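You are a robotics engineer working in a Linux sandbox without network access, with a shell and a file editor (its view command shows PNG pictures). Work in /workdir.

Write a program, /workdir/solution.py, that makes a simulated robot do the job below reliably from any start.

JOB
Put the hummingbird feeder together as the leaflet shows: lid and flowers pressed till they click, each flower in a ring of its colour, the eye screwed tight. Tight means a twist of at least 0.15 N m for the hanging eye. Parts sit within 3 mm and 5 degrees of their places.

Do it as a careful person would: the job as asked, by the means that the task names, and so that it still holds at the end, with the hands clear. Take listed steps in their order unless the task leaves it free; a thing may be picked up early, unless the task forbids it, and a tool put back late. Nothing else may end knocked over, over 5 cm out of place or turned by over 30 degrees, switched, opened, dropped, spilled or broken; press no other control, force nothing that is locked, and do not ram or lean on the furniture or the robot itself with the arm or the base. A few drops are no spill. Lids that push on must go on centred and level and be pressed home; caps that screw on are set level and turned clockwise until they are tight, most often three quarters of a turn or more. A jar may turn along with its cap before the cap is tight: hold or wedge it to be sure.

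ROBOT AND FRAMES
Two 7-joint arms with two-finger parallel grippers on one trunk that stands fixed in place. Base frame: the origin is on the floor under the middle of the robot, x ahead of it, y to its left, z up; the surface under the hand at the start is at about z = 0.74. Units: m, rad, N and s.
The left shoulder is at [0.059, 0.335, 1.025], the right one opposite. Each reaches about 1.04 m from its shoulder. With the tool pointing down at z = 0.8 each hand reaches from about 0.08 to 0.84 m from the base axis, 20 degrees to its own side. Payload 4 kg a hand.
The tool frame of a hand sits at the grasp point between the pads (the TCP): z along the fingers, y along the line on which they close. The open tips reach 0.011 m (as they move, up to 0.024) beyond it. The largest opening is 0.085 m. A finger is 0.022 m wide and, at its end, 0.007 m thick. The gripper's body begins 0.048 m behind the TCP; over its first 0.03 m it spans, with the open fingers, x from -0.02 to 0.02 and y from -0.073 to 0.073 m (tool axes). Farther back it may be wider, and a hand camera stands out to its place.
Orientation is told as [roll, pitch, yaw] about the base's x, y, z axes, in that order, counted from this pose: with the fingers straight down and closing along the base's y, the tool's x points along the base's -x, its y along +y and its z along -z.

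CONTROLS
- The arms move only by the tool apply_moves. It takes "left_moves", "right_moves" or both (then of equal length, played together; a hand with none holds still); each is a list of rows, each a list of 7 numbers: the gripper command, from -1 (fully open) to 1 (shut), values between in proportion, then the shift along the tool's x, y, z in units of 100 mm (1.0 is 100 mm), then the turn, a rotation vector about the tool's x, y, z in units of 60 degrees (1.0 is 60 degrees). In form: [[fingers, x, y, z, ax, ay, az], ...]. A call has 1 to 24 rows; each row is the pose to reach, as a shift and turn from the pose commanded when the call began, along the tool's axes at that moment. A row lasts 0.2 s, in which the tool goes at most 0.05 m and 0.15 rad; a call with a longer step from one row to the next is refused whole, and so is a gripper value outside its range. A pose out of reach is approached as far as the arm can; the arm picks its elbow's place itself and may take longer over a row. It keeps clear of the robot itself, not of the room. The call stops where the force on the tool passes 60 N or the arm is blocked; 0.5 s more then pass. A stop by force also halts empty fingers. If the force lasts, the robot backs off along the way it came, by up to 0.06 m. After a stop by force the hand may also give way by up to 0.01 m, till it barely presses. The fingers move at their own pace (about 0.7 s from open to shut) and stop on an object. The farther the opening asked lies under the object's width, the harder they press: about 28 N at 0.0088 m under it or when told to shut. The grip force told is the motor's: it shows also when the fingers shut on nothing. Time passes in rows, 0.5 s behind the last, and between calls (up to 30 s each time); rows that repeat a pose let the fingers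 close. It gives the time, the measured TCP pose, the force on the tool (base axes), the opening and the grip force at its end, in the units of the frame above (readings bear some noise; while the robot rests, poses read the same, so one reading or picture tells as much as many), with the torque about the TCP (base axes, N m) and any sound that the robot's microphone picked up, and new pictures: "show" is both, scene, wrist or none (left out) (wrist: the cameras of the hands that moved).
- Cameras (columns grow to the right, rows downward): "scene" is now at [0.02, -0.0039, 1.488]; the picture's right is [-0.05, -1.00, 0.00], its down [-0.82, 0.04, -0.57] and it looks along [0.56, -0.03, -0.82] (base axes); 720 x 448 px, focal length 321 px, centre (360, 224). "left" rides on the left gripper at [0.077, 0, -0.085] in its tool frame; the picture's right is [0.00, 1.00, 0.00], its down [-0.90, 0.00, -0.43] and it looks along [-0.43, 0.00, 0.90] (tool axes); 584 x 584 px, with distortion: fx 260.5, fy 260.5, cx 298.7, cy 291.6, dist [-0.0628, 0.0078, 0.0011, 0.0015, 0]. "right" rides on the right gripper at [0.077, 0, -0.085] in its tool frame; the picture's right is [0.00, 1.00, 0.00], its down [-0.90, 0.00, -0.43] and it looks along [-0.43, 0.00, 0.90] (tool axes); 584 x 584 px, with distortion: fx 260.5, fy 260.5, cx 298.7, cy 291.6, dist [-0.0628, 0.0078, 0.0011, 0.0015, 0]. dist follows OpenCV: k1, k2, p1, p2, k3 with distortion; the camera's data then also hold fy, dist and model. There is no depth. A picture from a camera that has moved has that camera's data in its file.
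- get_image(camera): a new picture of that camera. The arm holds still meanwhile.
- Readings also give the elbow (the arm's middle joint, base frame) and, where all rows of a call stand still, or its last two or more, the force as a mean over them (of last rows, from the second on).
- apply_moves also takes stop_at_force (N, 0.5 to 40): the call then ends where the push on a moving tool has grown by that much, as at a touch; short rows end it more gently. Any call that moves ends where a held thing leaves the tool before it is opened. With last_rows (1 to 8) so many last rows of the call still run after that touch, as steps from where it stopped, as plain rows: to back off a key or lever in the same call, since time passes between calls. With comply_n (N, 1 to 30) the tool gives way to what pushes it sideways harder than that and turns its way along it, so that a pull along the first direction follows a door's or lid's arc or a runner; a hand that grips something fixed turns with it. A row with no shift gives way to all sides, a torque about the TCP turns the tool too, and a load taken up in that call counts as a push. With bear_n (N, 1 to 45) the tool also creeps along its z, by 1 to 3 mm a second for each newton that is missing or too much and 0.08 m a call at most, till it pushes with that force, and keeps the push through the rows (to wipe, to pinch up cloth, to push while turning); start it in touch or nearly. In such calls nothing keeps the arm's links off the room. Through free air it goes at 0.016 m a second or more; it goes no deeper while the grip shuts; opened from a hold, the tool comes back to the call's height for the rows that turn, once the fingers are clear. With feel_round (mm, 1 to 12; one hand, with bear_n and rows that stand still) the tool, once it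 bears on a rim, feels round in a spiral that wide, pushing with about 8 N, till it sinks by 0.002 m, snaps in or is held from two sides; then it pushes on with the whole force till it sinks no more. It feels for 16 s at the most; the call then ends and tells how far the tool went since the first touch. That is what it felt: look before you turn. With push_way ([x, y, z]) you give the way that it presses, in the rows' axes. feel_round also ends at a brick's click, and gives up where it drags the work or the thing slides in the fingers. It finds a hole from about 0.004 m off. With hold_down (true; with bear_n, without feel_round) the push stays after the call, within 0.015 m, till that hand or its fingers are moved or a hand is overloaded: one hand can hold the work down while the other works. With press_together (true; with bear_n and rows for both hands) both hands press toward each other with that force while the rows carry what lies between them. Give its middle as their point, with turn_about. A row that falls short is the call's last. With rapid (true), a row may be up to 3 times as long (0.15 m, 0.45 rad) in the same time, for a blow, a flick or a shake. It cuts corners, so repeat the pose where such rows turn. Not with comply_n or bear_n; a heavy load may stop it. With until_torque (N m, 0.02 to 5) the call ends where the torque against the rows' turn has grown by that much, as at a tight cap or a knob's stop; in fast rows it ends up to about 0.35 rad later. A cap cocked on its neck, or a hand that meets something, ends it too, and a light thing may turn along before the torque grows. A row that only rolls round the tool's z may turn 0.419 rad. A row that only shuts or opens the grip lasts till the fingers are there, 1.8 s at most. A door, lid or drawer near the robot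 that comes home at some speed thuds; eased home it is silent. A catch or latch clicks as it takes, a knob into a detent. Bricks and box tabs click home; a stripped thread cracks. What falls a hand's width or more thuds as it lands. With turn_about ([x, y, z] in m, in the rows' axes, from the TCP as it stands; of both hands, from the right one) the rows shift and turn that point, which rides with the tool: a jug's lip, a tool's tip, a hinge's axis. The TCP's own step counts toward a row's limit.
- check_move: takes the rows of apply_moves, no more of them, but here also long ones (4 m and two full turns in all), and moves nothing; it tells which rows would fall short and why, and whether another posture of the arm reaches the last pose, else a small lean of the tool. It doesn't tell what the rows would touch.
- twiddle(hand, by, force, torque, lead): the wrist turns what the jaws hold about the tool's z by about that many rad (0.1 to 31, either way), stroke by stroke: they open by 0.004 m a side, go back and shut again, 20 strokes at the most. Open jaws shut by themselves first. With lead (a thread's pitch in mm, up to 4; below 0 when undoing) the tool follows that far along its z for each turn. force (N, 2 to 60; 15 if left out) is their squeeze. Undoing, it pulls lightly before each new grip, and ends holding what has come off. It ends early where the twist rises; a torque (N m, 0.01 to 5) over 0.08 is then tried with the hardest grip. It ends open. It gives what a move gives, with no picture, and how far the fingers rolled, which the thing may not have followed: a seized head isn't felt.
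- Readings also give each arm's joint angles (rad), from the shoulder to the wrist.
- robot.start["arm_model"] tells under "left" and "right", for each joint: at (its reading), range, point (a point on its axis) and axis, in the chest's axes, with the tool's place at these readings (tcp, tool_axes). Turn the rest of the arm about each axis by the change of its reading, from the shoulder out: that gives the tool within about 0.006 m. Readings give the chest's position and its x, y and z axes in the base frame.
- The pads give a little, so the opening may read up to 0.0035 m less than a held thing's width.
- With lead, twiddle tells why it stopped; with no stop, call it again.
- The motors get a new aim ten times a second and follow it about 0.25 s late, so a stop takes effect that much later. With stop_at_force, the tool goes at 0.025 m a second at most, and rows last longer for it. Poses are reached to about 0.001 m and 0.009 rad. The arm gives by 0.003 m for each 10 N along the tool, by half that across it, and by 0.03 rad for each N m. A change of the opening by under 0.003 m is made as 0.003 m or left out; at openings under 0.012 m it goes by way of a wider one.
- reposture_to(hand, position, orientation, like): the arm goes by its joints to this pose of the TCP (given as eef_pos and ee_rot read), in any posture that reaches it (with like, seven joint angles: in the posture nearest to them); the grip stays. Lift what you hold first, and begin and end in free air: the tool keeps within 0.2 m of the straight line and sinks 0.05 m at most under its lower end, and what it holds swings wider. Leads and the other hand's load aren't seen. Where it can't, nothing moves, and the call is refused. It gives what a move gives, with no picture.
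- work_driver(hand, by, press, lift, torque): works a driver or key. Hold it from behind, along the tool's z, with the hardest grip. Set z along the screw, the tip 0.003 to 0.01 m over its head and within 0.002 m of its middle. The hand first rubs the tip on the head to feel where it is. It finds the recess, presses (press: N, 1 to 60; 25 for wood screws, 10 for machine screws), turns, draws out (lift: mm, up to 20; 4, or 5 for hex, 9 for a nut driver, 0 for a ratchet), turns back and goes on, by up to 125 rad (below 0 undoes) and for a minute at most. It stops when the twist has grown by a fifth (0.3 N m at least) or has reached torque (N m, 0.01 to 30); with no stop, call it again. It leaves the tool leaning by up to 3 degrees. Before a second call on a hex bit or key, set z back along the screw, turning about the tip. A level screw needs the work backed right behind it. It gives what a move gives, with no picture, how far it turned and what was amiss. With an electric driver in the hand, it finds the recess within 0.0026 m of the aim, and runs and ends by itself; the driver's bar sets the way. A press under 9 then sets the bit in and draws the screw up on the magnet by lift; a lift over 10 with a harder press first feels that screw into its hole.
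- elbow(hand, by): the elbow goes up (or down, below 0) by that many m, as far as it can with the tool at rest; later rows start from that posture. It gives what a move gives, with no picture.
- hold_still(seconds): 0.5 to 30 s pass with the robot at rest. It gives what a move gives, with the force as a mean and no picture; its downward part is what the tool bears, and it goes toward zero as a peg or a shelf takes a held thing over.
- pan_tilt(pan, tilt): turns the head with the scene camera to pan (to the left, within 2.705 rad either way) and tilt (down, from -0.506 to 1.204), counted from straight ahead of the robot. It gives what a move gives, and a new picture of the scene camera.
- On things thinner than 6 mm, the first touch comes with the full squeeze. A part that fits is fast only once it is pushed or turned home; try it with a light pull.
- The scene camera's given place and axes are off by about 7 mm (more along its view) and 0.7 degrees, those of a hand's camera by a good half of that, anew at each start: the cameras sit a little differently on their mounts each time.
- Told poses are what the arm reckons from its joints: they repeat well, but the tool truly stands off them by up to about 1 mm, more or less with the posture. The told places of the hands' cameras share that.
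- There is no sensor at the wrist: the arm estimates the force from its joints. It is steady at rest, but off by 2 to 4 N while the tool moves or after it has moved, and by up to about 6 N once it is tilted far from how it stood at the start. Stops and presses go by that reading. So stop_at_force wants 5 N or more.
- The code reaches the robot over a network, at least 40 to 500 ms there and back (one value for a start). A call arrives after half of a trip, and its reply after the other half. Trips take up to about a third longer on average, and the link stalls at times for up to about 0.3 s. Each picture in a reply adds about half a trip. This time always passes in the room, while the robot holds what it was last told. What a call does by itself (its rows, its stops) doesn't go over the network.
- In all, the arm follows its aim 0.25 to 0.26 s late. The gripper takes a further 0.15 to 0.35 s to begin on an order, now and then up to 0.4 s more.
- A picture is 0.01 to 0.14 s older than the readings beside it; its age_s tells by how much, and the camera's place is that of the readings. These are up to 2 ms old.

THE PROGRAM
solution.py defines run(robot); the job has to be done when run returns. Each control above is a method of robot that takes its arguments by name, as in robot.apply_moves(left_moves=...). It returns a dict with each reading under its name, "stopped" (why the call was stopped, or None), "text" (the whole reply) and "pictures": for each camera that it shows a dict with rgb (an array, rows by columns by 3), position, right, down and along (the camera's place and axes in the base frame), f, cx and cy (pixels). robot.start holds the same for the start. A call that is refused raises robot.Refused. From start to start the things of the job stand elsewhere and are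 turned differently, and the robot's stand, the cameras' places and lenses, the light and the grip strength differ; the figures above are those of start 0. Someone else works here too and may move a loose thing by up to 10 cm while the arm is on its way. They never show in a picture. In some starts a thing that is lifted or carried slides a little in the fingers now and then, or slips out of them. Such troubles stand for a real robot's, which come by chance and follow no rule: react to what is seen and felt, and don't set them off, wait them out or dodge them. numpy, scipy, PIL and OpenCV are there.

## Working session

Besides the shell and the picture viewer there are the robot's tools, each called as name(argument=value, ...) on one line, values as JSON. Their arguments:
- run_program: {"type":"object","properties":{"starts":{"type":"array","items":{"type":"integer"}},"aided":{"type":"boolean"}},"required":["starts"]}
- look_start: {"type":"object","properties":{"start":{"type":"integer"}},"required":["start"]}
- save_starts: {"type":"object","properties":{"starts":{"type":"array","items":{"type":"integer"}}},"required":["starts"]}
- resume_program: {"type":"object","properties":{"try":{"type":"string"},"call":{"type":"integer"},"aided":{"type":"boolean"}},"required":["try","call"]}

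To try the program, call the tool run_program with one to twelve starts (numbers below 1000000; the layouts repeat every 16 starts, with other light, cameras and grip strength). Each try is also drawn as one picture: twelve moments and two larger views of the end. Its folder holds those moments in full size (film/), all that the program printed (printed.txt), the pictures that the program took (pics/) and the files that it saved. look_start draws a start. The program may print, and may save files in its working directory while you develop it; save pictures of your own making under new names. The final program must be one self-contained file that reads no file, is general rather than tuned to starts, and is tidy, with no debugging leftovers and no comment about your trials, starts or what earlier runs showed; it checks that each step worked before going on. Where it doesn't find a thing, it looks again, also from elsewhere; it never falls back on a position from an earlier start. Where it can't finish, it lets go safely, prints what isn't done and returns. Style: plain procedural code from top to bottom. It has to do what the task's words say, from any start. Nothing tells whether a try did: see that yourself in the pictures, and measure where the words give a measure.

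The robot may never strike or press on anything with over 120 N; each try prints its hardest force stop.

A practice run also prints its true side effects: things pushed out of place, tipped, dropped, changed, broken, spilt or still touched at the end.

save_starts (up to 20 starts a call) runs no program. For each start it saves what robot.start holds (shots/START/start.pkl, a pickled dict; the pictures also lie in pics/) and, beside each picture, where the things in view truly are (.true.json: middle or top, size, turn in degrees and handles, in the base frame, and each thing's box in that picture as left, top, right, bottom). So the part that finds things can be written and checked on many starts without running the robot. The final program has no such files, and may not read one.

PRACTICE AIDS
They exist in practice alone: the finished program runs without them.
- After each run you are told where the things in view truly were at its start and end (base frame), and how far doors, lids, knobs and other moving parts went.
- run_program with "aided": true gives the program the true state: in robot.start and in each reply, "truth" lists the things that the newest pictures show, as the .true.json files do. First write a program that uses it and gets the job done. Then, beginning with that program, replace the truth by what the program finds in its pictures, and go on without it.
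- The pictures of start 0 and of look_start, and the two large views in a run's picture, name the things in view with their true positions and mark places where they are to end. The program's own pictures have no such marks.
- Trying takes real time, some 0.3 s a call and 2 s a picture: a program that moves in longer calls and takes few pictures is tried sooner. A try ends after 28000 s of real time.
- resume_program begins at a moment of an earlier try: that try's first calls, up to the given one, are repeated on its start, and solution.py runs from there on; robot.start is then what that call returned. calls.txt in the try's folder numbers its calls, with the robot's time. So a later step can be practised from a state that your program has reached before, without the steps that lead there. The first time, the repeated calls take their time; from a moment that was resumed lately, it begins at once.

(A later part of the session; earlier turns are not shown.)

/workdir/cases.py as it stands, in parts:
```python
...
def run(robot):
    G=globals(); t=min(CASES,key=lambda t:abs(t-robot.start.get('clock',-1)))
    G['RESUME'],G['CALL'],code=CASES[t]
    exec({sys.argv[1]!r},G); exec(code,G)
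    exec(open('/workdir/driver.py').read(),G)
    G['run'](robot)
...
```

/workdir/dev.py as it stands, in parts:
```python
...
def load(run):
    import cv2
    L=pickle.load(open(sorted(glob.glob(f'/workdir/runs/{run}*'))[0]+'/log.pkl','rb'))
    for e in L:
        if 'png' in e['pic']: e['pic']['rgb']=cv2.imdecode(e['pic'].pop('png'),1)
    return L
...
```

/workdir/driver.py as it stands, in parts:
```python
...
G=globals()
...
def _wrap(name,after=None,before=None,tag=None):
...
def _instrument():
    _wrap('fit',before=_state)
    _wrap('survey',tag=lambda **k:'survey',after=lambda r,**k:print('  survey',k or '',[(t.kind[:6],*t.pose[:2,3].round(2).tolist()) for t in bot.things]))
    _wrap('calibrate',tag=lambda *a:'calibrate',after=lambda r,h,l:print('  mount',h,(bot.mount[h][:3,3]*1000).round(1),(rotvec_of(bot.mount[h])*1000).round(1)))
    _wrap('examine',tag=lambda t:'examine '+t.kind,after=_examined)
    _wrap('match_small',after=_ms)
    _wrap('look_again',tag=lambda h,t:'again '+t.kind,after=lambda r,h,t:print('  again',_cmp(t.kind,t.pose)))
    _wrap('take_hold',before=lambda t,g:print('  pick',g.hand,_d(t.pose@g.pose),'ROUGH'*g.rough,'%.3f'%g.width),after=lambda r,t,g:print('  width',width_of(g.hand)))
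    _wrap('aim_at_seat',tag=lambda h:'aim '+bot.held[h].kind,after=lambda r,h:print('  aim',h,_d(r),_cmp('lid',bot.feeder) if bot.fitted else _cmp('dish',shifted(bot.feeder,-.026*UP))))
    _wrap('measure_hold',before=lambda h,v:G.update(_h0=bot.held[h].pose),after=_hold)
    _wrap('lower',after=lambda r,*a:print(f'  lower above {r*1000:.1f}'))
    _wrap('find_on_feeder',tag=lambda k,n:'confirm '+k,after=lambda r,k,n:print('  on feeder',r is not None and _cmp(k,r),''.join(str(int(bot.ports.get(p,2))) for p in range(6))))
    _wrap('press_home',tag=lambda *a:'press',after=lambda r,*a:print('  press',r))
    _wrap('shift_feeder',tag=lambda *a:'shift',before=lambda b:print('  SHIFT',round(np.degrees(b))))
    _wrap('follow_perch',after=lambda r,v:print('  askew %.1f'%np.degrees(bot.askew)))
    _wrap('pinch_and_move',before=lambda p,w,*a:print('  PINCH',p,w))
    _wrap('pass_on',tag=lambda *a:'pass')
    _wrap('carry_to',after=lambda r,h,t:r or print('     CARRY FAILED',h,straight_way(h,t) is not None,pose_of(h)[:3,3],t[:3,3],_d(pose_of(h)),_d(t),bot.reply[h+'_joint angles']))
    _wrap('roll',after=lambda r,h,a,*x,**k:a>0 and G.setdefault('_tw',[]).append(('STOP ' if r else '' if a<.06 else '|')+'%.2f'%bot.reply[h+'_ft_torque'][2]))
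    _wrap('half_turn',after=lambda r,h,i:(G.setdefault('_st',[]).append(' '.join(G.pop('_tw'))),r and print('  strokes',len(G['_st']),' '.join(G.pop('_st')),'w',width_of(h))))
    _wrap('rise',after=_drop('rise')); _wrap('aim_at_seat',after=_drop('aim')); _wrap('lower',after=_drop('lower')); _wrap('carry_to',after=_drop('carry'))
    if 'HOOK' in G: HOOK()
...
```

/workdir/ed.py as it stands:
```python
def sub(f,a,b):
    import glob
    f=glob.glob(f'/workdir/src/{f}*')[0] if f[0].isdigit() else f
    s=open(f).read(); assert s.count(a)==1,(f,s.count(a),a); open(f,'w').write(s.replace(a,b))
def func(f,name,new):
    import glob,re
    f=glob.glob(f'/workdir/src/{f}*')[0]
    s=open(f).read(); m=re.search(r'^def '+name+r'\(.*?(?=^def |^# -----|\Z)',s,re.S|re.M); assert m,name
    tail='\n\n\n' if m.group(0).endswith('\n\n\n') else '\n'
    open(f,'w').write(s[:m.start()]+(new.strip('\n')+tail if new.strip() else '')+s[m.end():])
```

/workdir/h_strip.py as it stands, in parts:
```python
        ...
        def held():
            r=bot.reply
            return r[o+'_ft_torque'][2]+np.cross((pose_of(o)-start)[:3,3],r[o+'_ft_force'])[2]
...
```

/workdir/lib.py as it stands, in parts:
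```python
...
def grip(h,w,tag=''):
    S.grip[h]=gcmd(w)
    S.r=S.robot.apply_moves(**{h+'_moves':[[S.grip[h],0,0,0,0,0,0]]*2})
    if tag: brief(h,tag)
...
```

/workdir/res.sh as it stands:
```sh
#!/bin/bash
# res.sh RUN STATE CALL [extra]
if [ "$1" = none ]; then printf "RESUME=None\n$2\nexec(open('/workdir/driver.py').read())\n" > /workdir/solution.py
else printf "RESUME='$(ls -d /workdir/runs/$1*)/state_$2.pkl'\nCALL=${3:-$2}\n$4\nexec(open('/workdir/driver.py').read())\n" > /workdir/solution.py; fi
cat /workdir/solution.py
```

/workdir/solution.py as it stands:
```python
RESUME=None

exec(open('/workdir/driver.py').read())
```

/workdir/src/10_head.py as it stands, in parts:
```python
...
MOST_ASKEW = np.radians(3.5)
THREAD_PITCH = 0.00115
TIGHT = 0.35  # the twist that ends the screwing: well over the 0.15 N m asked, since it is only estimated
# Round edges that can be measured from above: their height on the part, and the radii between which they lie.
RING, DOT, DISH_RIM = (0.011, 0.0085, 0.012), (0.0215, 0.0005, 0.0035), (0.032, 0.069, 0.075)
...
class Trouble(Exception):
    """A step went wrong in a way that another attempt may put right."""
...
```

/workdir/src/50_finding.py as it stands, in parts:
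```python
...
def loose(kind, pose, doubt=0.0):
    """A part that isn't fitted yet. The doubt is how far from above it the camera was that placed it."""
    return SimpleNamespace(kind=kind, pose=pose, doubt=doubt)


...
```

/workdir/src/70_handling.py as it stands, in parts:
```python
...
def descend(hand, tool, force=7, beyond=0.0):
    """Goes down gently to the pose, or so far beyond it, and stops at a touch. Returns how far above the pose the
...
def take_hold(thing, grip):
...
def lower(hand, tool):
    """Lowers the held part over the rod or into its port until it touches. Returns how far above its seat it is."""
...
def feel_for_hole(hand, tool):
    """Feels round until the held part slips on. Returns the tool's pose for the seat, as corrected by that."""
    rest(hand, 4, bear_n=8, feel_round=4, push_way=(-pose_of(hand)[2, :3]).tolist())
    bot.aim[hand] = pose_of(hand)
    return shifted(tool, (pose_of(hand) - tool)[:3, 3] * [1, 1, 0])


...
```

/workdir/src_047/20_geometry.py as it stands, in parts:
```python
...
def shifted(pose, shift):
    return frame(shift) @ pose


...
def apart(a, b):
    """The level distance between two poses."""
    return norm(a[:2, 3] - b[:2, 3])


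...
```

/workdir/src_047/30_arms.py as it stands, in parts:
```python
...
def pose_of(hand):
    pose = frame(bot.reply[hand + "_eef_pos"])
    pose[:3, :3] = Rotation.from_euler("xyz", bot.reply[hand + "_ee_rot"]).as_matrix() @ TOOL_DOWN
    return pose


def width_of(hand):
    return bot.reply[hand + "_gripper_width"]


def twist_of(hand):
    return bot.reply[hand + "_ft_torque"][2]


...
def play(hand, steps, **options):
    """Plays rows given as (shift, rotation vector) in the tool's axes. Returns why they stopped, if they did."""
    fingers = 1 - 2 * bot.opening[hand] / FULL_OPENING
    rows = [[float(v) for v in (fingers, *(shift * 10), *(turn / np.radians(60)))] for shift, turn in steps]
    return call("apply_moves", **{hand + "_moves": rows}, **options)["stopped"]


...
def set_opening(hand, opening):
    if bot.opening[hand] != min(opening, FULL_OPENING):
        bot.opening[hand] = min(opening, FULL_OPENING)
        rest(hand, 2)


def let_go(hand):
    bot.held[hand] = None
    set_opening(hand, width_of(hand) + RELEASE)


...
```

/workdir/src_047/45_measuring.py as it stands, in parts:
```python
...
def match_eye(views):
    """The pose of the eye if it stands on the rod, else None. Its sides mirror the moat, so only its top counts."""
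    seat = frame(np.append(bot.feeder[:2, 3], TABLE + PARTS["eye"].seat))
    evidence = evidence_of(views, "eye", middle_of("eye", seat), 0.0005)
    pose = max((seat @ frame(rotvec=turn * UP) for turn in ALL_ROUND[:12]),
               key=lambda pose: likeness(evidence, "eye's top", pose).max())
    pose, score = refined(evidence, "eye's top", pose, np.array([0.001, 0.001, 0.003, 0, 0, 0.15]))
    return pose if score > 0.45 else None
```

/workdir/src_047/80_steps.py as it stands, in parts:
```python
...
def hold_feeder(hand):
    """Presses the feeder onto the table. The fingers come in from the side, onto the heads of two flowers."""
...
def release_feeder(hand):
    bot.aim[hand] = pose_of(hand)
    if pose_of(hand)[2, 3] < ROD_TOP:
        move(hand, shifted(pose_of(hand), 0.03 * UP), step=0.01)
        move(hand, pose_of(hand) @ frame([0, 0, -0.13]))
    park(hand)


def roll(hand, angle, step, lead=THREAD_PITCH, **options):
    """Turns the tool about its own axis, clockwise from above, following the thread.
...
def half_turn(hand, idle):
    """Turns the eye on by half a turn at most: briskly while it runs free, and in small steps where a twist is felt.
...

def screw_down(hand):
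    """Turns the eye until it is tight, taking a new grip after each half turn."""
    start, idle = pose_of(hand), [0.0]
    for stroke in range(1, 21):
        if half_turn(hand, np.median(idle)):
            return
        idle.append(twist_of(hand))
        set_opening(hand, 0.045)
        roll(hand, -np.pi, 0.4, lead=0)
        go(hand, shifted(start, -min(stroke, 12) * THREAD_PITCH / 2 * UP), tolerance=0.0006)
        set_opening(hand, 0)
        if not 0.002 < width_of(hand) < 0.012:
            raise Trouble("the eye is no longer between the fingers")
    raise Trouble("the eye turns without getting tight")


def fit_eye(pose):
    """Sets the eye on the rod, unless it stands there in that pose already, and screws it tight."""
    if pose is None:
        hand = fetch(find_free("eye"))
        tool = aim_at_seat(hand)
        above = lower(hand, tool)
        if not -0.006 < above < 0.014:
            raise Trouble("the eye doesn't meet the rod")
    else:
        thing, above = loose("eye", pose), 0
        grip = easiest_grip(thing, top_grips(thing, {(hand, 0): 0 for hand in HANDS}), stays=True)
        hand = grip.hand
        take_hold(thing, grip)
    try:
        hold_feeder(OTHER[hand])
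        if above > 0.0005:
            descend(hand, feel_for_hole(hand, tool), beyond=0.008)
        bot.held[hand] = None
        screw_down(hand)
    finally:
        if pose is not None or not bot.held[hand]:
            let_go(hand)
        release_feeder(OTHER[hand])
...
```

View /workdir/pics/a.png

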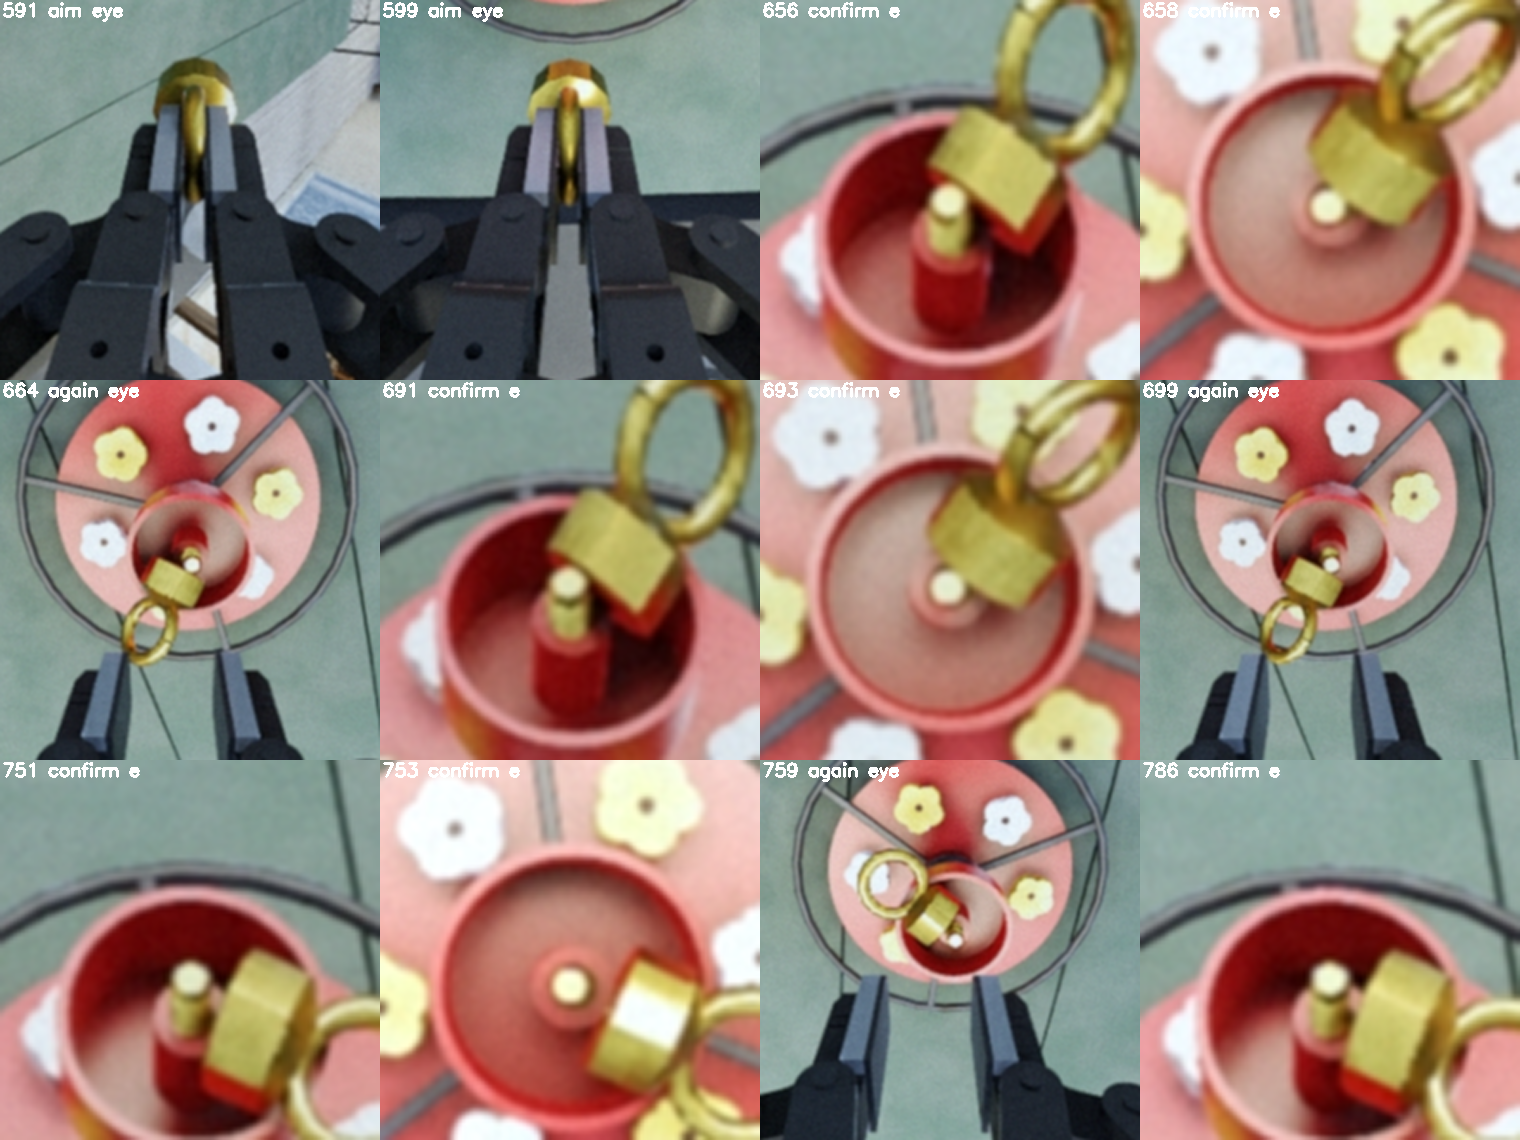

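```bash
cd /workdir && cat > /tmp/s.py <<'E'
import glob,re,pickle,numpy as np
for d in sorted(glob.glob('/workdir/runs/03[3-9]*')+glob.glob('/workdir/runs/04*')):
    try: L=open(d+'/log.txt').read().split('\n')
    except Exception: continue
    for i,l in enumerate(L):
        if l.startswith('  lower above') and any('held eye' in x for x in L[max(i-6,0):i]):
            s=d[14:]+' '+l[8:]
            for x in L[i-6:i]:
                if 'aim ' in x: s+=' '+x[6:22]
            st=[x for x in L[i-3:i] if 'FORCE' in x]
            if st: s+=' F'+re.search(r'F (\[[^\]]*\])',st[-1]).group(1)
            for x in L[i+1:i+9]:
                if 'feel_round' in x: s+=' feel '+x.split("touch': ")[-1]
                if 'strokes' in x: s+=' '+x[2:12]; break
                if 'Trouble' in x: s+=' '+x; break
            print(s)
E
python3 /tmp/s.py
```

```text
038_start3 above 2.4 left b10 l0 lid  F[-0.4, 0.1, 0.4] feel [0.0058, -0.0036, -0.0016]} strokes 13
038_start9 above 4.1 left b-1 l0 lid  F[-0.1, 0.2, -0.9] feel [0.0073, -0.0009, -0.0029]} strokes 13
040_start1 above -0.9 right b106 l0 li F[-0.3, 0.3, -3.3] strokes 13
041_start0 above -0.9 left b0 l0 lid a F[-1.8, -1.0, 4.0] strokes 13
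041_start1 above 3.4 left b-14 l0 lid F[1.6, 0.9, 0.4] feel [0.0007, 0.0007, -0.0025]} strokes 13
041_start10 above 0.5 left b44 l0 lid  F[-0.1, -0.5, 2.2] strokes 14
041_start11 above 0.9 left b-14 l0 lid F[-1.8, 2.4, 0.2] feel [0.0013, -0.0024, 0.001]} strokes 13
041_start2 above 1.0 left b59 l0 lid  F[-2.8, 0.6, 1.1] feel [-0.0004, 0.0025, -0.0003]} strokes 13
041_start3 above 0.1 left b30 l0 lid  F[0.5, 0.5, 2.3] strokes 13
041_start5 above -1.1 right b120 l0 li F[0.5, 0.6, 4.9] strokes 13
041_start7 above 1.5 left b14 l0 lid  F[1.8, 1.2, 1.5] feel [0.0017, 0.0017, -0.0001]} strokes 13
041_start8 above 2.2 left b14 l0 lid  F[-0.8, -1.2, 0.3] feel [0.001, 0.0027, -0.0036]} strokes 13
042_start5 above 0.5 left b60 l0 lid  F[0.0, -0.1, -1.1] strokes 13
044_start12 above 2.1 left b-5 l0 lid  F[-0.9, 0.7, 0.1] feel [0.0004, 0.0017, -0.0002]} strokes 11
044_start15 above 3.1 left b0 l0 lid a F[0.2, -1.5, 1.6] feel [0.0007, 0.0028, -0.0002]} strokes 13
047_start220 above -0.9 left b0 l0 lid a F[-0.2, -0.6, 1.8] strokes 13
047_start221 above 1.9 left b-16 l0 lid F[-0.5, 1.4, 1.0] feel [0.0026, 0.0026, -0.0036]} strokes 13
047_start222 above 0.1 left b-2 l0 lid  F[-1.1, 1.4, 1.6] strokes 14
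047_start223 above 0.4 left b0 l0 lid a F[-0.7, 1.3, -1.1] strokes 13
047_start224 above -0.2 left b75 l0 lid  F[-3.1, 0.6, 0.2] strokes 13
047_start225 above -0.2 left b0 l0 lid a F[-0.3, -1.3, 0.6] strokes 13
047_start226 above 3.2 left b72 l0 lid  F[0.2, -1.2, 0.1] feel [-0.0008, -0.0006, 0.0004]} strokes 13
047_start227 above 2.2 left b16 l0 lid  F[2.8, -0.9, 1.7] feel [0.0008, 0.0033, -0.0001]} strokes 13
047_start228 above 3.7 left b16 l0 lid  F[-0.8, 0.5, -1.4] feel [0.0002, -0.0006, -0.0036]} strokes 13
047_start229 above -0.6 right b102 l0 li F[1.5, -0.9, 1.7] strokes 13
047_start230 above 3.2 right b134 l0 li F[-0.2, 0.1, 1.0] feel [0.0011, 0.0018, -0.0031]} strokes 13
047_start231 above 0.1 left b-1 l0 lid  F[1.9, -1.5, 1.2] strokes 13
048_start232 above -3.0 left b0 l0 lid a strokes 13
048_start233 above -0.9 left b0 l0 lid a F[-1.2, -1.6, 0.8] strokes 13
048_start234 above -2.7 left b0 l0 lid a F[-0.9, 0.0, -0.6] strokes 13
048_start235 above 0.5 left b0 l0 lid a F[-1.8, -2.0, 1.3] strokes 13
048_start236 above 1.3 left b13 l0 lid  F[2.2, 2.5, -1.3] feel [-0.0002, 0.0031, -0.0004]} strokes 13
048_start237 above -2.1 left b-1 l0 lid  F[-0.1, -0.2, 0.0] strokes 13
048_start238 above 3.3 left b-1 l0 lid  F[1.3, -0.7, -0.3] feel [0.0032, 0.0024, -0.0035]} strokes 13
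048_start239 above 1.8 left b-1 l0 lid  F[2.2, 1.2, 0.0] feel [0.0001, 0.0002, -0.0001]} Trouble: the eye is no longer between the fingers.
048_start240 above -0.6 left b14 l0 lid  F[-1.3, -1.3, 0.9] strokes 13
048_start241 above -0.5 left b58 l0 lid  F[0.4, 0.7, 1.7] strokes 13
048_start242 above 1.2 left b59 l0 lid  F[-0.1, 0.1, 2.7] feel [0.0001, 0.0018, -0.0003]} strokes 13
048_start243 above -2.5 left b0 l0 lid a F[0.9, 0.4, -0.1] strokes 13
```

```bash
cd /workdir && cat > /tmp/s.py <<'E'
import glob,re,pickle,numpy as np
np.set_printoptions(precision=1,suppress=True,linewidth=200)
for d in sorted(glob.glob('/workdir/runs/03[3-9]*')+glob.glob('/workdir/runs/04*')):
    try: L=open(d+'/log.txt').read().split('\n'); T={t[0]:t for t in pickle.load(open(d+'/trace.pkl','rb'))}
    except Exception: continue
    C={int(l.split()[0]):float(l.split()[1]) for l in open(d+'/calls.txt') if l.split()[0].isdigit()}
    for i,l in enumerate(L):
        if l.startswith('  lower above') and any('held eye' in x for x in L[max(i-6,0):i]):
            m=re.match(r'\s+#(\d+) \S+ apply (\w)',L[i+1]); 
            if not m: continue
            n=int(m.group(1)); o={'l':'left','r':'right'}[m.group(2)]; h={'left':'right','right':'left'}[o]
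            P=lambda k,hand:np.array(T[k][3][hand+'_eef_pos'])*1000
            feel=[x for x in L[i+1:i+6] if 'feel_round' in x]
            s=f"{d[14:]:13s} {l[14:]:5s} holder press {P(n+1,o)-P(n,o)}"
            if feel:
                k=int(feel[0].split()[0][1:]); t=float(feel[0].split()[1])
                s+=f" feel {t-float(L[i+1].split()[1]):.0f}s holder {P(k,o)-P(k-1,o)} eye {P(k,h)-P(k-1,h)} desc {P(k+1,h)-P(k,h)} half {P(k+2,h)-P(k+1,h)}"
            else: s+=f" half {P(n+2,h)-P(n+1,h)} open {P(n+3,h)-P(n+2,h)}"
            print(s)
E
python3 /tmp/s.py
```

```text
040_start1    -0.9  holder press [ 0.5 -0.2 -1.2] half [ 0.1 -2.7 -0.4] open [-0.2 -0.4  0. ]
041_start0    -0.9  holder press [ 0.6  0.3 -0.8] half [ 0.5  0.4 -0.4] open [-0.7 -0.3  0.4]
041_start1    3.4   holder press [ 1.   0.7 -0.8] feel 19s holder [0.6 0.8 0. ] eye [ 0.8  0.7 -2.4] desc [ 0.4  0.1 -0.1] half [ 0.4  1.  -1.7]
041_start10   0.5   holder press [ 0.   0.3 -1.2] half [-0.2 -0.7 -0.5] open [0.5 1.  0.5]
041_start11   0.9   holder press [ 0.4  0.5 -1.1] feel 20s holder [0.5 0.3 0.2] eye [ 1.3 -2.4  0.8] desc [ 0.   1.7 -0.3] half [ 0.   0.2 -0.5]
041_start2    1.0   holder press [ 1.1  0.3 -1. ] feel 20s holder [-0.3  2.2  0.1] eye [-0.2  2.6 -0.7] desc [ 0.1 -0.1  0.1] half [ 1.8  1.3 -0.1]
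041_start3    0.1   holder press [ 1.4  0.9 -0.9] half [-0.1  0.3 -0.8] open [-0.2 -0.4  0.6]
041_start5    -1.1  holder press [ 0.1 -0.2 -1. ] half [-0.1  0.  -0.5] open [-0.4  0.   0.3]
041_start7    1.5   holder press [ 1.2  0.5 -0.8] feel 20s holder [ 1.1  1.6 -0.4] eye [ 2.   1.7 -0.3] desc [ 0.  -0.2  0. ] half [ 1.3  0.6 -0.8]
041_start8    2.2   holder press [-0.3  0.5 -1.2] feel 14s holder [ 0.6  1.6 -0.2] eye [ 0.7  2.6 -3.8] desc [-0.1  0.5 -0.1] half [ 0.  -0.2 -0.4]
042_start5    0.5   holder press [-0.1  0.1 -0.7] half [ 0.4  0.5 -0.6] open [-0.5 -1.   0.6]
044_start12   2.1   holder press [ 0.4  0.4 -1. ] feel 20s holder [ 0.8  1.9 -0.1] eye [ 0.3  1.9 -0.7] desc [0.1 0.1 0. ] half [ 0.1  0.1 -0.1]
044_start15   3.1   holder press [ 0.9  1.3 -1.2] feel 20s holder [0.4 2.3 0.3] eye [ 0.5  2.5 -3.6] desc [0.2 0.1 0. ] half [-0.3  0.2 -0.8]
047_start220  -0.9  holder press [ 1.   0.4 -0.8] half [ 0.1  0.6 -0.9] open [-0.6 -1.   0.7]
047_start221  1.9   holder press [ 0.6  0.1 -1.2] feel 20s holder [-0.1  1.7  0.2] eye [ 2.6  2.6 -3.9] desc [-0.2  0.3 -0.2] half [-0.5  0.2 -0.4]
047_start222  0.1   holder press [ 0.5  0.3 -1. ] half [2.1 0.4 0.3] open [-0.5  0.1  0.3]
047_start223  0.4   holder press [ 0.5  0.1 -0.9] half [-0.2  0.4 -0.5] open [ 0.  -0.6  0.6]
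047_start224  -0.2  holder press [ 0.4  0.4 -1. ] half [ 0.2  1.1 -0.3] open [-0.9 -1.5 -0.2]
047_start225  -0.2  holder press [ 0.1  0.3 -1.1] half [-0.1  0.4 -0.8] open [-0.4  0.   0.3]
047_start226  3.2   holder press [ 0.6  0.5 -1.2] feel 20s holder [0.4 0.9 0.3] eye [-1.   0.4 -3.2] desc [ 0.4  0.9 -0.5] half [-0.2 -1.3 -0.6]
047_start227  2.2   holder press [ 0.7  0.3 -0.7] feel 20s holder [ 0.5  3.1 -0.1] eye [ 1.2  2.7 -3.6] desc [ 0.4 -0.2  0.1] half [ 0.   0.1 -0.6]
047_start228  3.7   holder press [ 1.   0.4 -0.9] feel 19s holder [0.  1.7 0.1] eye [ 0.2 -0.6 -3.6] desc [ 0.4  0.1 -0.1] half [ 0.3 -0.1 -0.6]
047_start229  -0.6  holder press [ 0.6  0.1 -0.9] half [ 0.3 -1.3 -0.3] open [-0.3  0.9  0.1]
047_start230  3.2   holder press [ 0.7 -0.6 -0.9] feel 12s holder [ 0.4 -0.1  0.1] eye [ 1.1  1.8 -3.2] desc [-0.7 -0.5 -0.2] half [ 1.4 -1.2 -0.4]
047_start231  0.1   holder press [ 0.9  0.6 -1. ] half [-0.6  0.1 -0.5] open [ 0.6 -0.2  0.4]
048_start232  -3.0  holder press [-0.3  0.7 -1. ] half [ 1.8  0.  -0.3] open [-1.9 -0.8  0.4]
048_start233  -0.9  holder press [ 1.   0.7 -1.1] half [-0.7  0.4 -0.5] open [ 0.  -0.2  0.2]
048_start234  -2.7  holder press [ 0.8  0.5 -0.9] half [-0.4  0.3 -0.5] open [ 0.5 -0.2  0.3]
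048_start235  0.5   holder press [ 0.6  0.9 -1. ] half [ 1.1  0.1 -0.7] open [-0.4  0.1  0.3]
048_start236  1.3   holder press [ 0.6  0.4 -0.8] feel 20s holder [0.3 2.7 0.1] eye [-0.2  3.3 -0.4] desc [ 0.  -0.1 -0.1] half [ 0.2  0.1 -0.4]
048_start237  -2.1  holder press [ 0.3  0.  -0.8] half [ 0.4  0.7 -0.6] open [-0.5 -0.1  0.3]
048_start238  3.3   holder press [ 0.1  0.  -1. ] feel 20s holder [-0.3  2.4 -0.1] eye [ 2.9  2.3 -3.7] desc [0.  0.  0.1] half [-0.2  0.2 -0.7]
048_start239  1.8   holder press [ 0.5  0.1 -1. ] feel 20s holder [ 0.6  1.9 -0.1] eye [ 0.2  0.1 -0.2] desc [-1.2  0.  -0.1] half [-0.7  0.2  0.3]
048_start240  -0.6  holder press [ 1.1  0.1 -1. ] half [ 0.2  0.2 -0.5] open [-0.7 -0.3  0.1]
048_start241  -0.5  holder press [ 0.6  0.3 -0.9] half [-1.1 -1.3 -0.7] open [0.8 1.5 0.5]
048_start242  1.2   holder press [ 1.2  0.8 -1.1] feel 19s holder [0.1 1.9 0.1] eye [ 0.1  1.8 -0.1] desc [0.2 0.  0.1] half [-0.5 -0.7 -1. ]
048_start243  -2.5  holder press [ 0.9  0.6 -0.7] half [-0.1  0.6 -0.8] open [-0.4 -0.9  0.3]
```

```bash
cd /workdir && python3 - <<'E'
from ed import *
func('80','screw_down','''def resists_pull(hand):
    """Whether what the fingers hold stays down under a light pull."""
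    before = pose_of(hand)[2, 3]
    play(hand, [(-PULL * UP, np.zeros(3))] * 2)
    risen = pose_of(hand)[2, 3] - before
    play(hand, [(PULL * UP, np.zeros(3))])
    return risen < PULL / 2


def catch_thread(hand, tool):
    """Gives the eye its first half turn, and makes sure that the thread has caught before the fingers let go.
    If it hasn't, the eye feels for the rod afresh, also a little to each side; the feeder may have crept meanwhile.
    Returns the tool's pose at the start of that half turn."""
    holder = pose_of(OTHER[hand])
    for attempt, aside in enumerate((0, 0, 0.003, -0.003)):
        if attempt:
            entry = shifted(tool, (pose_of(OTHER[hand]) - holder)[:3, 3] * [1, 1, 0] + aside * tool[:3, 0])
            go(hand, shifted(pose_of(hand), 0.01 * UP))
            roll(hand, -np.pi, 0.4, lead=0)
            go(hand, shifted(entry, 0.012 * UP), tolerance=0.0004)
            descend(hand, entry, beyond=0.008)
        if attempt or pose_of(hand)[2, 3] > tool[2, 3] + 0.0005:
            descend(hand, feel_for_hole(hand, tool), beyond=0.008)
        start = pose_of(hand)
        if half_turn(hand, 0.0) or resists_pull(hand):
            return start
    raise Trouble("the eye doesn't catch the thread")


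def screw_down(hand, start):
    """Turns the eye on from its first half turn until it is tight, taking a new grip for each further one."""
    idle = [0.0]
    for stroke in range(1, 21):
        idle.append(twist_of(hand))
        set_opening(hand, 0.045)
        roll(hand, -np.pi, 0.4, lead=0)
        go(hand, shifted(start, -min(stroke, 12) * THREAD_PITCH / 2 * UP), tolerance=0.0006)
        set_opening(hand, 0)
        if not 0.002 < width_of(hand) < 0.012:
            raise Trouble("the eye is no longer between the fingers")
        if half_turn(hand, np.median(idle)):
            return
    raise Trouble("the eye turns without getting tight")
''')
sub('10','THREAD_PITCH = 0.00115\n','THREAD_PITCH = 0.00115\nPULL = 0.0035  # the arm gives by this much under a light pull\n')
E
sed -n '/^def fit_eye/,/^# ---/p' src/80_steps.py; cat ed.py
```

```text
def fit_eye(pose):
    """Sets the eye on the rod, unless it stands there in that pose already, and screws it tight."""
    if pose is None:
        hand = fetch(find_free("eye"))
        tool = aim_at_seat(hand)
        above = lower(hand, tool)
        if not -0.006 < above < 0.014:
            raise Trouble("the eye doesn't meet the rod")
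    else:
        thing, above = loose("eye", pose), 0
        grip = easiest_grip(thing, top_grips(thing, {(hand, 0): 0 for hand in HANDS}), stays=True)
        hand = grip.hand
        take_hold(thing, grip)
    try:
        hold_feeder(OTHER[hand])
        if above > 0.0005:
            descend(hand, feel_for_hole(hand, tool), beyond=0.008)
        bot.held[hand] = None
        screw_down(hand)
    finally:
        if pose is not None or not bot.held[hand]:
            let_go(hand)
        release_feeder(OTHER[hand])
    rise(hand)
    pose = find_on_feeder("eye", bot.feeder)
    if pose is None or pose[2, 3] > TABLE + PARTS["eye"].seat - 0.0025:
        raise Trouble("the eye doesn't show screwed down on the rod")
    if abs(bot.askew) > MOST_ASKEW:
        raise Trouble("the perch has turned")
    bot.fitted.append(("eye", inv(bot.feeder) @ pose))


# ---------------------------------------------------------------- the steps
def sub(f,a,b):
    import glob
    f=glob.glob(f'/workdir/src/{f}*')[0] if f[0].isdigit() else f
    s=open(f).read(); assert s.count(a)==1,(f,s.count(a),a); open(f,'w').write(s.replace(a,b))
def func(f,name,new):
    import glob,re
    f=glob.glob(f'/workdir/src/{f}*')[0]
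    s=open(f).read(); m=re.search(r'^def '+name+r'\(.*?(?=^def |^# -----|\Z)',s,re.S|re.M); assert m,name
    tail='\n\n\n' if m.group(0).endswith('\n\n\n') else '\n'
    open(f,'w').write(s[:m.start()]+(new.strip('\n')+tail if new.strip() else '')+s[m.end():])
```

```bash
cd /workdir && python3 - <<'E'
from ed import *
func('80','catch_thread','')
func('80','screw_down','''def screw_down(hand):
    """Turns the eye until it is tight, taking a new grip after each half turn. Returns False, without having let go,
    if the thread doesn't catch in the first."""
    start, idle = pose_of(hand), [0.0]
    for stroke in range(1, 21):
        if half_turn(hand, np.median(idle)):
            return True
        idle.append(twist_of(hand))
        if stroke == 1 and not resists_pull(hand):
            return False
        bot.held[hand] = None
        set_opening(hand, 0.045)
        roll(hand, -np.pi, 0.4, lead=0)
        go(hand, shifted(start, -min(stroke, 12) * THREAD_PITCH / 2 * UP), tolerance=0.0006)
        set_opening(hand, 0)
        if not 0.002 < width_of(hand) < 0.012:
            raise Trouble("the eye is no longer between the fingers")
    raise Trouble("the eye turns without getting tight")


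def screw_on(hand, tool):
    """Screws on the eye that touches the rod, and lets go. Where the thread doesn't catch, the eye feels for the rod
    afresh, also a little to each side. The feeder creeps under the other hand, and is followed."""
    holder = pose_of(OTHER[hand])
    if pose_of(hand)[2, 3] > tool[2, 3] + 0.0005:
        descend(hand, feel_for_hole(hand, tool), beyond=0.008)
    asides = [0, 0.003, -0.003]
    while not screw_down(hand):
        if not asides:
            raise Trouble("the eye doesn't catch the thread")
        go(hand, shifted(pose_of(hand), 0.01 * UP))
        roll(hand, -np.pi, 0.4, lead=0)
        aim = shifted(tool, (pose_of(OTHER[hand]) - holder)[:3, 3] * [1, 1, 0] + asides.pop(0) * tool[:3, 0])
        go(hand, shifted(aim, 0.012 * UP), tolerance=0.0004)
        descend(hand, aim, beyond=0.008)
        descend(hand, feel_for_hole(hand, aim), beyond=0.008)
    let_go(hand)
''')
sub('80','''        above = lower(hand, tool)
        if not -0.006 < above < 0.014:
            raise Trouble("the eye doesn't meet the rod")
    else:
        thing, above = loose("eye", pose), 0
''','''        if not -0.006 < lower(hand, tool) < 0.014:
            raise Trouble("the eye doesn't meet the rod")
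    else:
        thing = loose("eye", pose)
''')
sub('80','''        hand = grip.hand
        take_hold(thing, grip)
    try:
        hold_feeder(OTHER[hand])
        if above > 0.0005:
            descend(hand, feel_for_hole(hand, tool), beyond=0.008)
        bot.held[hand] = None
        screw_down(hand)
    finally:
        if pose is not None or not bot.held[hand]:
            let_go(hand)
        release_feeder(OTHER[hand])
''','''        take_hold(thing, grip)
        hand, tool = grip.hand, pose_of(grip.hand)
    try:
        hold_feeder(OTHER[hand])
        screw_on(hand, tool)
    except (Trouble, bot.robot.Refused):
        if pose is not None or not bot.held[hand]:
            let_go(hand)
        raise
    finally:
        release_feeder(OTHER[hand])
''')
sub('driver.py',"    _wrap('pass_on',tag=lambda *a:'pass')\n","""    _wrap('pass_on',tag=lambda *a:'pass')
    _wrap('resists_pull',before=lambda h:G.update(_z0=P.n),after=lambda r,h:print('  pull',r,[round(1000*(t[3][h+'_eef_pos'][2]-P.trace[-3][3][h+'_eef_pos'][2]),1) for t in P.trace[-2:]]))
""")
E
python3 lint.py
python3 - <<'E'
import glob,re,numpy as np
out=[]
for f in sorted(glob.glob('/workdir/runs/04*/log.txt')):
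    L=open(f).read(); 
    m=re.findall(r'on feeder eye at \[([^\]]*)\]',L)
    if not m: continue
    import pickle
    E=pickle.load(open(f[:-3]+'pkl','rb'))
    fe=[e['feeder'] for e in E if e['tag']=='confirm eye']
    T=E[-1]
    print(f[14:-8],m[-1],fe[-1][:2,3].round(3),end='; ')
E
```

```text
unused run
undefined {'floor'}
lines 1978 long [] blank runs 0
040_start1  0.424 -0.116  0.873 [ 0.424 -0.114]; 041_start0 0.513 0.006 0.874 [0.511 0.002]; 041_start1  0.432 -0.035  0.872 [ 0.431 -0.04 ]; 041_start10  0.538 -0.083  0.869 [ 0.535 -0.086]; 041_start11  0.442 -0.02   0.871 [ 0.44  -0.023]; 041_start2  0.493 -0.019  0.872 [ 0.49  -0.022]; 041_start3 0.557 0.138 0.871 [0.554 0.136]; 041_start5 0.457 0.043 0.872 [0.457 0.044]; 041_start7  0.562 -0.036  0.872 [ 0.559 -0.04 ]; 041_start8  0.533 -0.099  0.871 [ 0.532 -0.104]; 042_start5 0.416 0.031 0.872 [0.414 0.028]; 044_start12 0.536 0.01  0.873 [0.535 0.008]; 044_start15 0.436 0.117 0.872 [0.434 0.114]; 047_start220 0.533 0.011 0.87  [0.53  0.009]; 047_start221  0.453 -0.043  0.872 [ 0.451 -0.046]; 047_start222  0.506 -0.057  0.871 [ 0.503 -0.059]; 047_start223 0.437 0.112 0.872 [0.434 0.111]; 047_start224 0.515 0.004 0.873 [0.512 0.001]; 047_start225  0.472 -0.043  0.871 [ 0.47  -0.046]; 047_start226  0.494 -0.021  0.872 [ 0.493 -0.023]; 047_start227 0.514 0.123 0.871 [0.512 0.12 ]; 047_start228  0.507 -0.03   0.873 [ 0.505 -0.03 ]; 047_start229 0.461 0.044 0.873 [0.461 0.046]; 047_start230 0.471 0.14  0.871 [0.472 0.142]; 047_start231 0.555 0.007 0.871 [0.552 0.004]; 048_start232  0.537 -0.049  0.871 [ 0.535 -0.049]; 048_start233  0.602 -0.063  0.871 [ 0.597 -0.063]; 048_start234  0.497 -0.073  0.87  [ 0.495 -0.075]; 048_start235  0.442 -0.021  0.871 [ 0.44  -0.023]; 048_start236 0.539 0.015 0.872 [0.538 0.012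]; 048_start237  0.457 -0.047  0.871 [ 0.454 -0.05 ]; 048_start238  0.463 -0.062  0.871 [ 0.46  -0.064]; 048_start239 0.421 0.135 0.872 [0.449 0.121]; 048_start240 0.602 0.028 0.871 [0.597 0.027]; 048_start241  0.52  -0.054  0.87  [ 0.519 -0.055]; 048_start242  0.498 -0.022  0.873 [ 0.496 -0.024]; 048_start243 0.514 0.121 0.871 [0.511 0.118]; 
```

```bash
cd /workdir && python3 - <<'E'
from ed import *
sub('80','''    except (Trouble, bot.robot.Refused):
        if pose is not None or not bot.held[hand]:
            let_go(hand)
        raise
    finally:
''','''        bot.held[hand] = None
    finally:
        if pose is not None or not bot.held[hand]:
            let_go(hand)
''')
sub('80','''beyond=0.008)
    let_go(hand)
''','''beyond=0.008)
''')
sub('80','''    """Screws on the eye that touches the rod, and lets go. Where the thread doesn't catch, the eye feels for the rod
    afresh, also a little to each side. The feeder creeps under the other hand, and is followed."""''','''    """Screws on the eye that touches the rod. Where the thread doesn't catch, the eye feels for the rod afresh,
    also a little to each side. The feeder may creep under the other hand, and is followed."""''')
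sub('45','return pose if score > 0.45 else None','return pose if score > 0.45 and apart(pose, seat) < 0.005 else None')
E
python3 lint.py; ./res.sh 048_start239 550; sed -n 548,553p runs/048_start239/calls.txt
```

```text
unused run
undefined {'floor'}
lines 1976 long [] blank runs 0
RESUME='/workdir/runs/048_start239/state_550.pkl'
CALL=550

exec(open('/workdir/driver.py').read())
548 1282.7 s apply_moves
549 1285.0 s apply_moves
550 1286.6 s apply_moves
551 1288.3 s apply_moves
552 1295.7 s reposture_to
553 1297.2 s apply_moves
```

resume_program(try="048_start239", call=550)

```text
start 239: the program ran to its end; ended at 1659 s after 154 calls; force stops 0; side effects: none; picture: runs/049_start239/film.png
truly, at the start (base frame, m): feeder dish middle [0.431, 0.113, 0.8], turned -175.0 degrees; perch ring middle [0.513, -0.174, 0.746], turned 138.0 degrees; spacer tube middle [0.674, 0.087, 0.757], turned -165.0 degrees; ant moat middle [0.733, -0.069, 0.752], turned 84.0 degrees; red feeder lid middle [0.51, 0.353, 0.752], turned -171.0 degrees; yellow feeder flower middle [0.625, 0.21, 0.752], turned 136.0 degrees; white feeder flower middle [0.748, 0.079, 0.752], turned 63.0 degrees; yellow feeder flower middle [0.574, 0.089, 0.752], turned 61.0 degrees; white feeder flower middle [0.728, 0.131, 0.752], turned 72.0 degrees; yellow feeder flower middle [0.595, 0.023, 0.752], turned -1.0 degrees; white feeder flower middle [0.801, -0.037, 0.752], turned -81.0 degrees; hanging eye middle [0.699, -0.146, 0.749], turned -71.0 degrees; lamp crown middle [0.5, -0.425, 0.776], turned -90.0 degrees; thumb nut middle [0.6, -0.4, 0.747], turned -90.0 degrees; thumb nut middle [0.6, -0.47, 0.747], turned -90.0 degrees; sooty cracked globe middle [0.71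, -0.46, 0.795], turned -90.0 degrees
truly, at the end (base frame, m): feeder dish middle [0.435, 0.116, 0.8], turned -178.0 degrees; perch ring middle [0.435, 0.117, 0.782], turned -2.0 degrees; ant moat middle [0.436, 0.116, 0.837], turned 67.0 degrees; red feeder lid middle [0.435, 0.116, 0.778], turned -2.0 degrees; yellow feeder flower middle [0.412, 0.161, 0.777], turned 74.0 degrees; white feeder flower middle [0.459, 0.072, 0.777], turned 153.0 degrees; yellow feeder flower middle [0.409, 0.074, 0.777], turned -179.0 degrees; white feeder flower middle [0.462, 0.159, 0.777], turned -51.0 degrees; yellow feeder flower middle [0.485, 0.114, 0.777], turned -3.0 degrees; white feeder flower middle [0.385, 0.118, 0.777], turned -83.0 degrees; hanging eye middle [0.435, 0.116, 0.873], turned 127.0 degrees; lamp crown middle [0.5, -0.425, 0.776], turned -90.0 degrees; lamp tank middle [0.55, -0.62, 0.831], turned -90.0 degrees
0 troubles; The feeder is complete.
```

```bash
cd /workdir && grep -n "pull\|strokes" runs/049_start239/log.txt | head -40; ls src; cat res.sh
```

```text
12:  pull True [0.1, 0.1]
14:  strokes 13 |-0.12 |-0.13 |0.00 |0.01 |-0.02 |-0.10 |-0.01 |-0.04 |-0.02 |-0.05 |-0.06 |0.05 STOP -0.20 0.14 0.33 0.33 0.36 0.36 0.31 w 0.0061
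10_head.py
20_geometry.py
25_shapes.py
30_arms.py
40_pictures.py
45_measuring.py
50_finding.py
60_planning.py
70_handling.py
80_steps.py
#!/bin/bash
# res.sh RUN STATE CALL [extra]
if [ "$1" = none ]; then printf "RESUME=None\n$2\nexec(open('/workdir/driver.py').read())\n" > /workdir/solution.py
else printf "RESUME='$(ls -d /workdir/runs/$1*)/state_$2.pkl'\nCALL=${3:-$2}\n$4\nexec(open('/workdir/driver.py').read())\n" > /workdir/solution.py; fi
cat /workdir/solution.py
```

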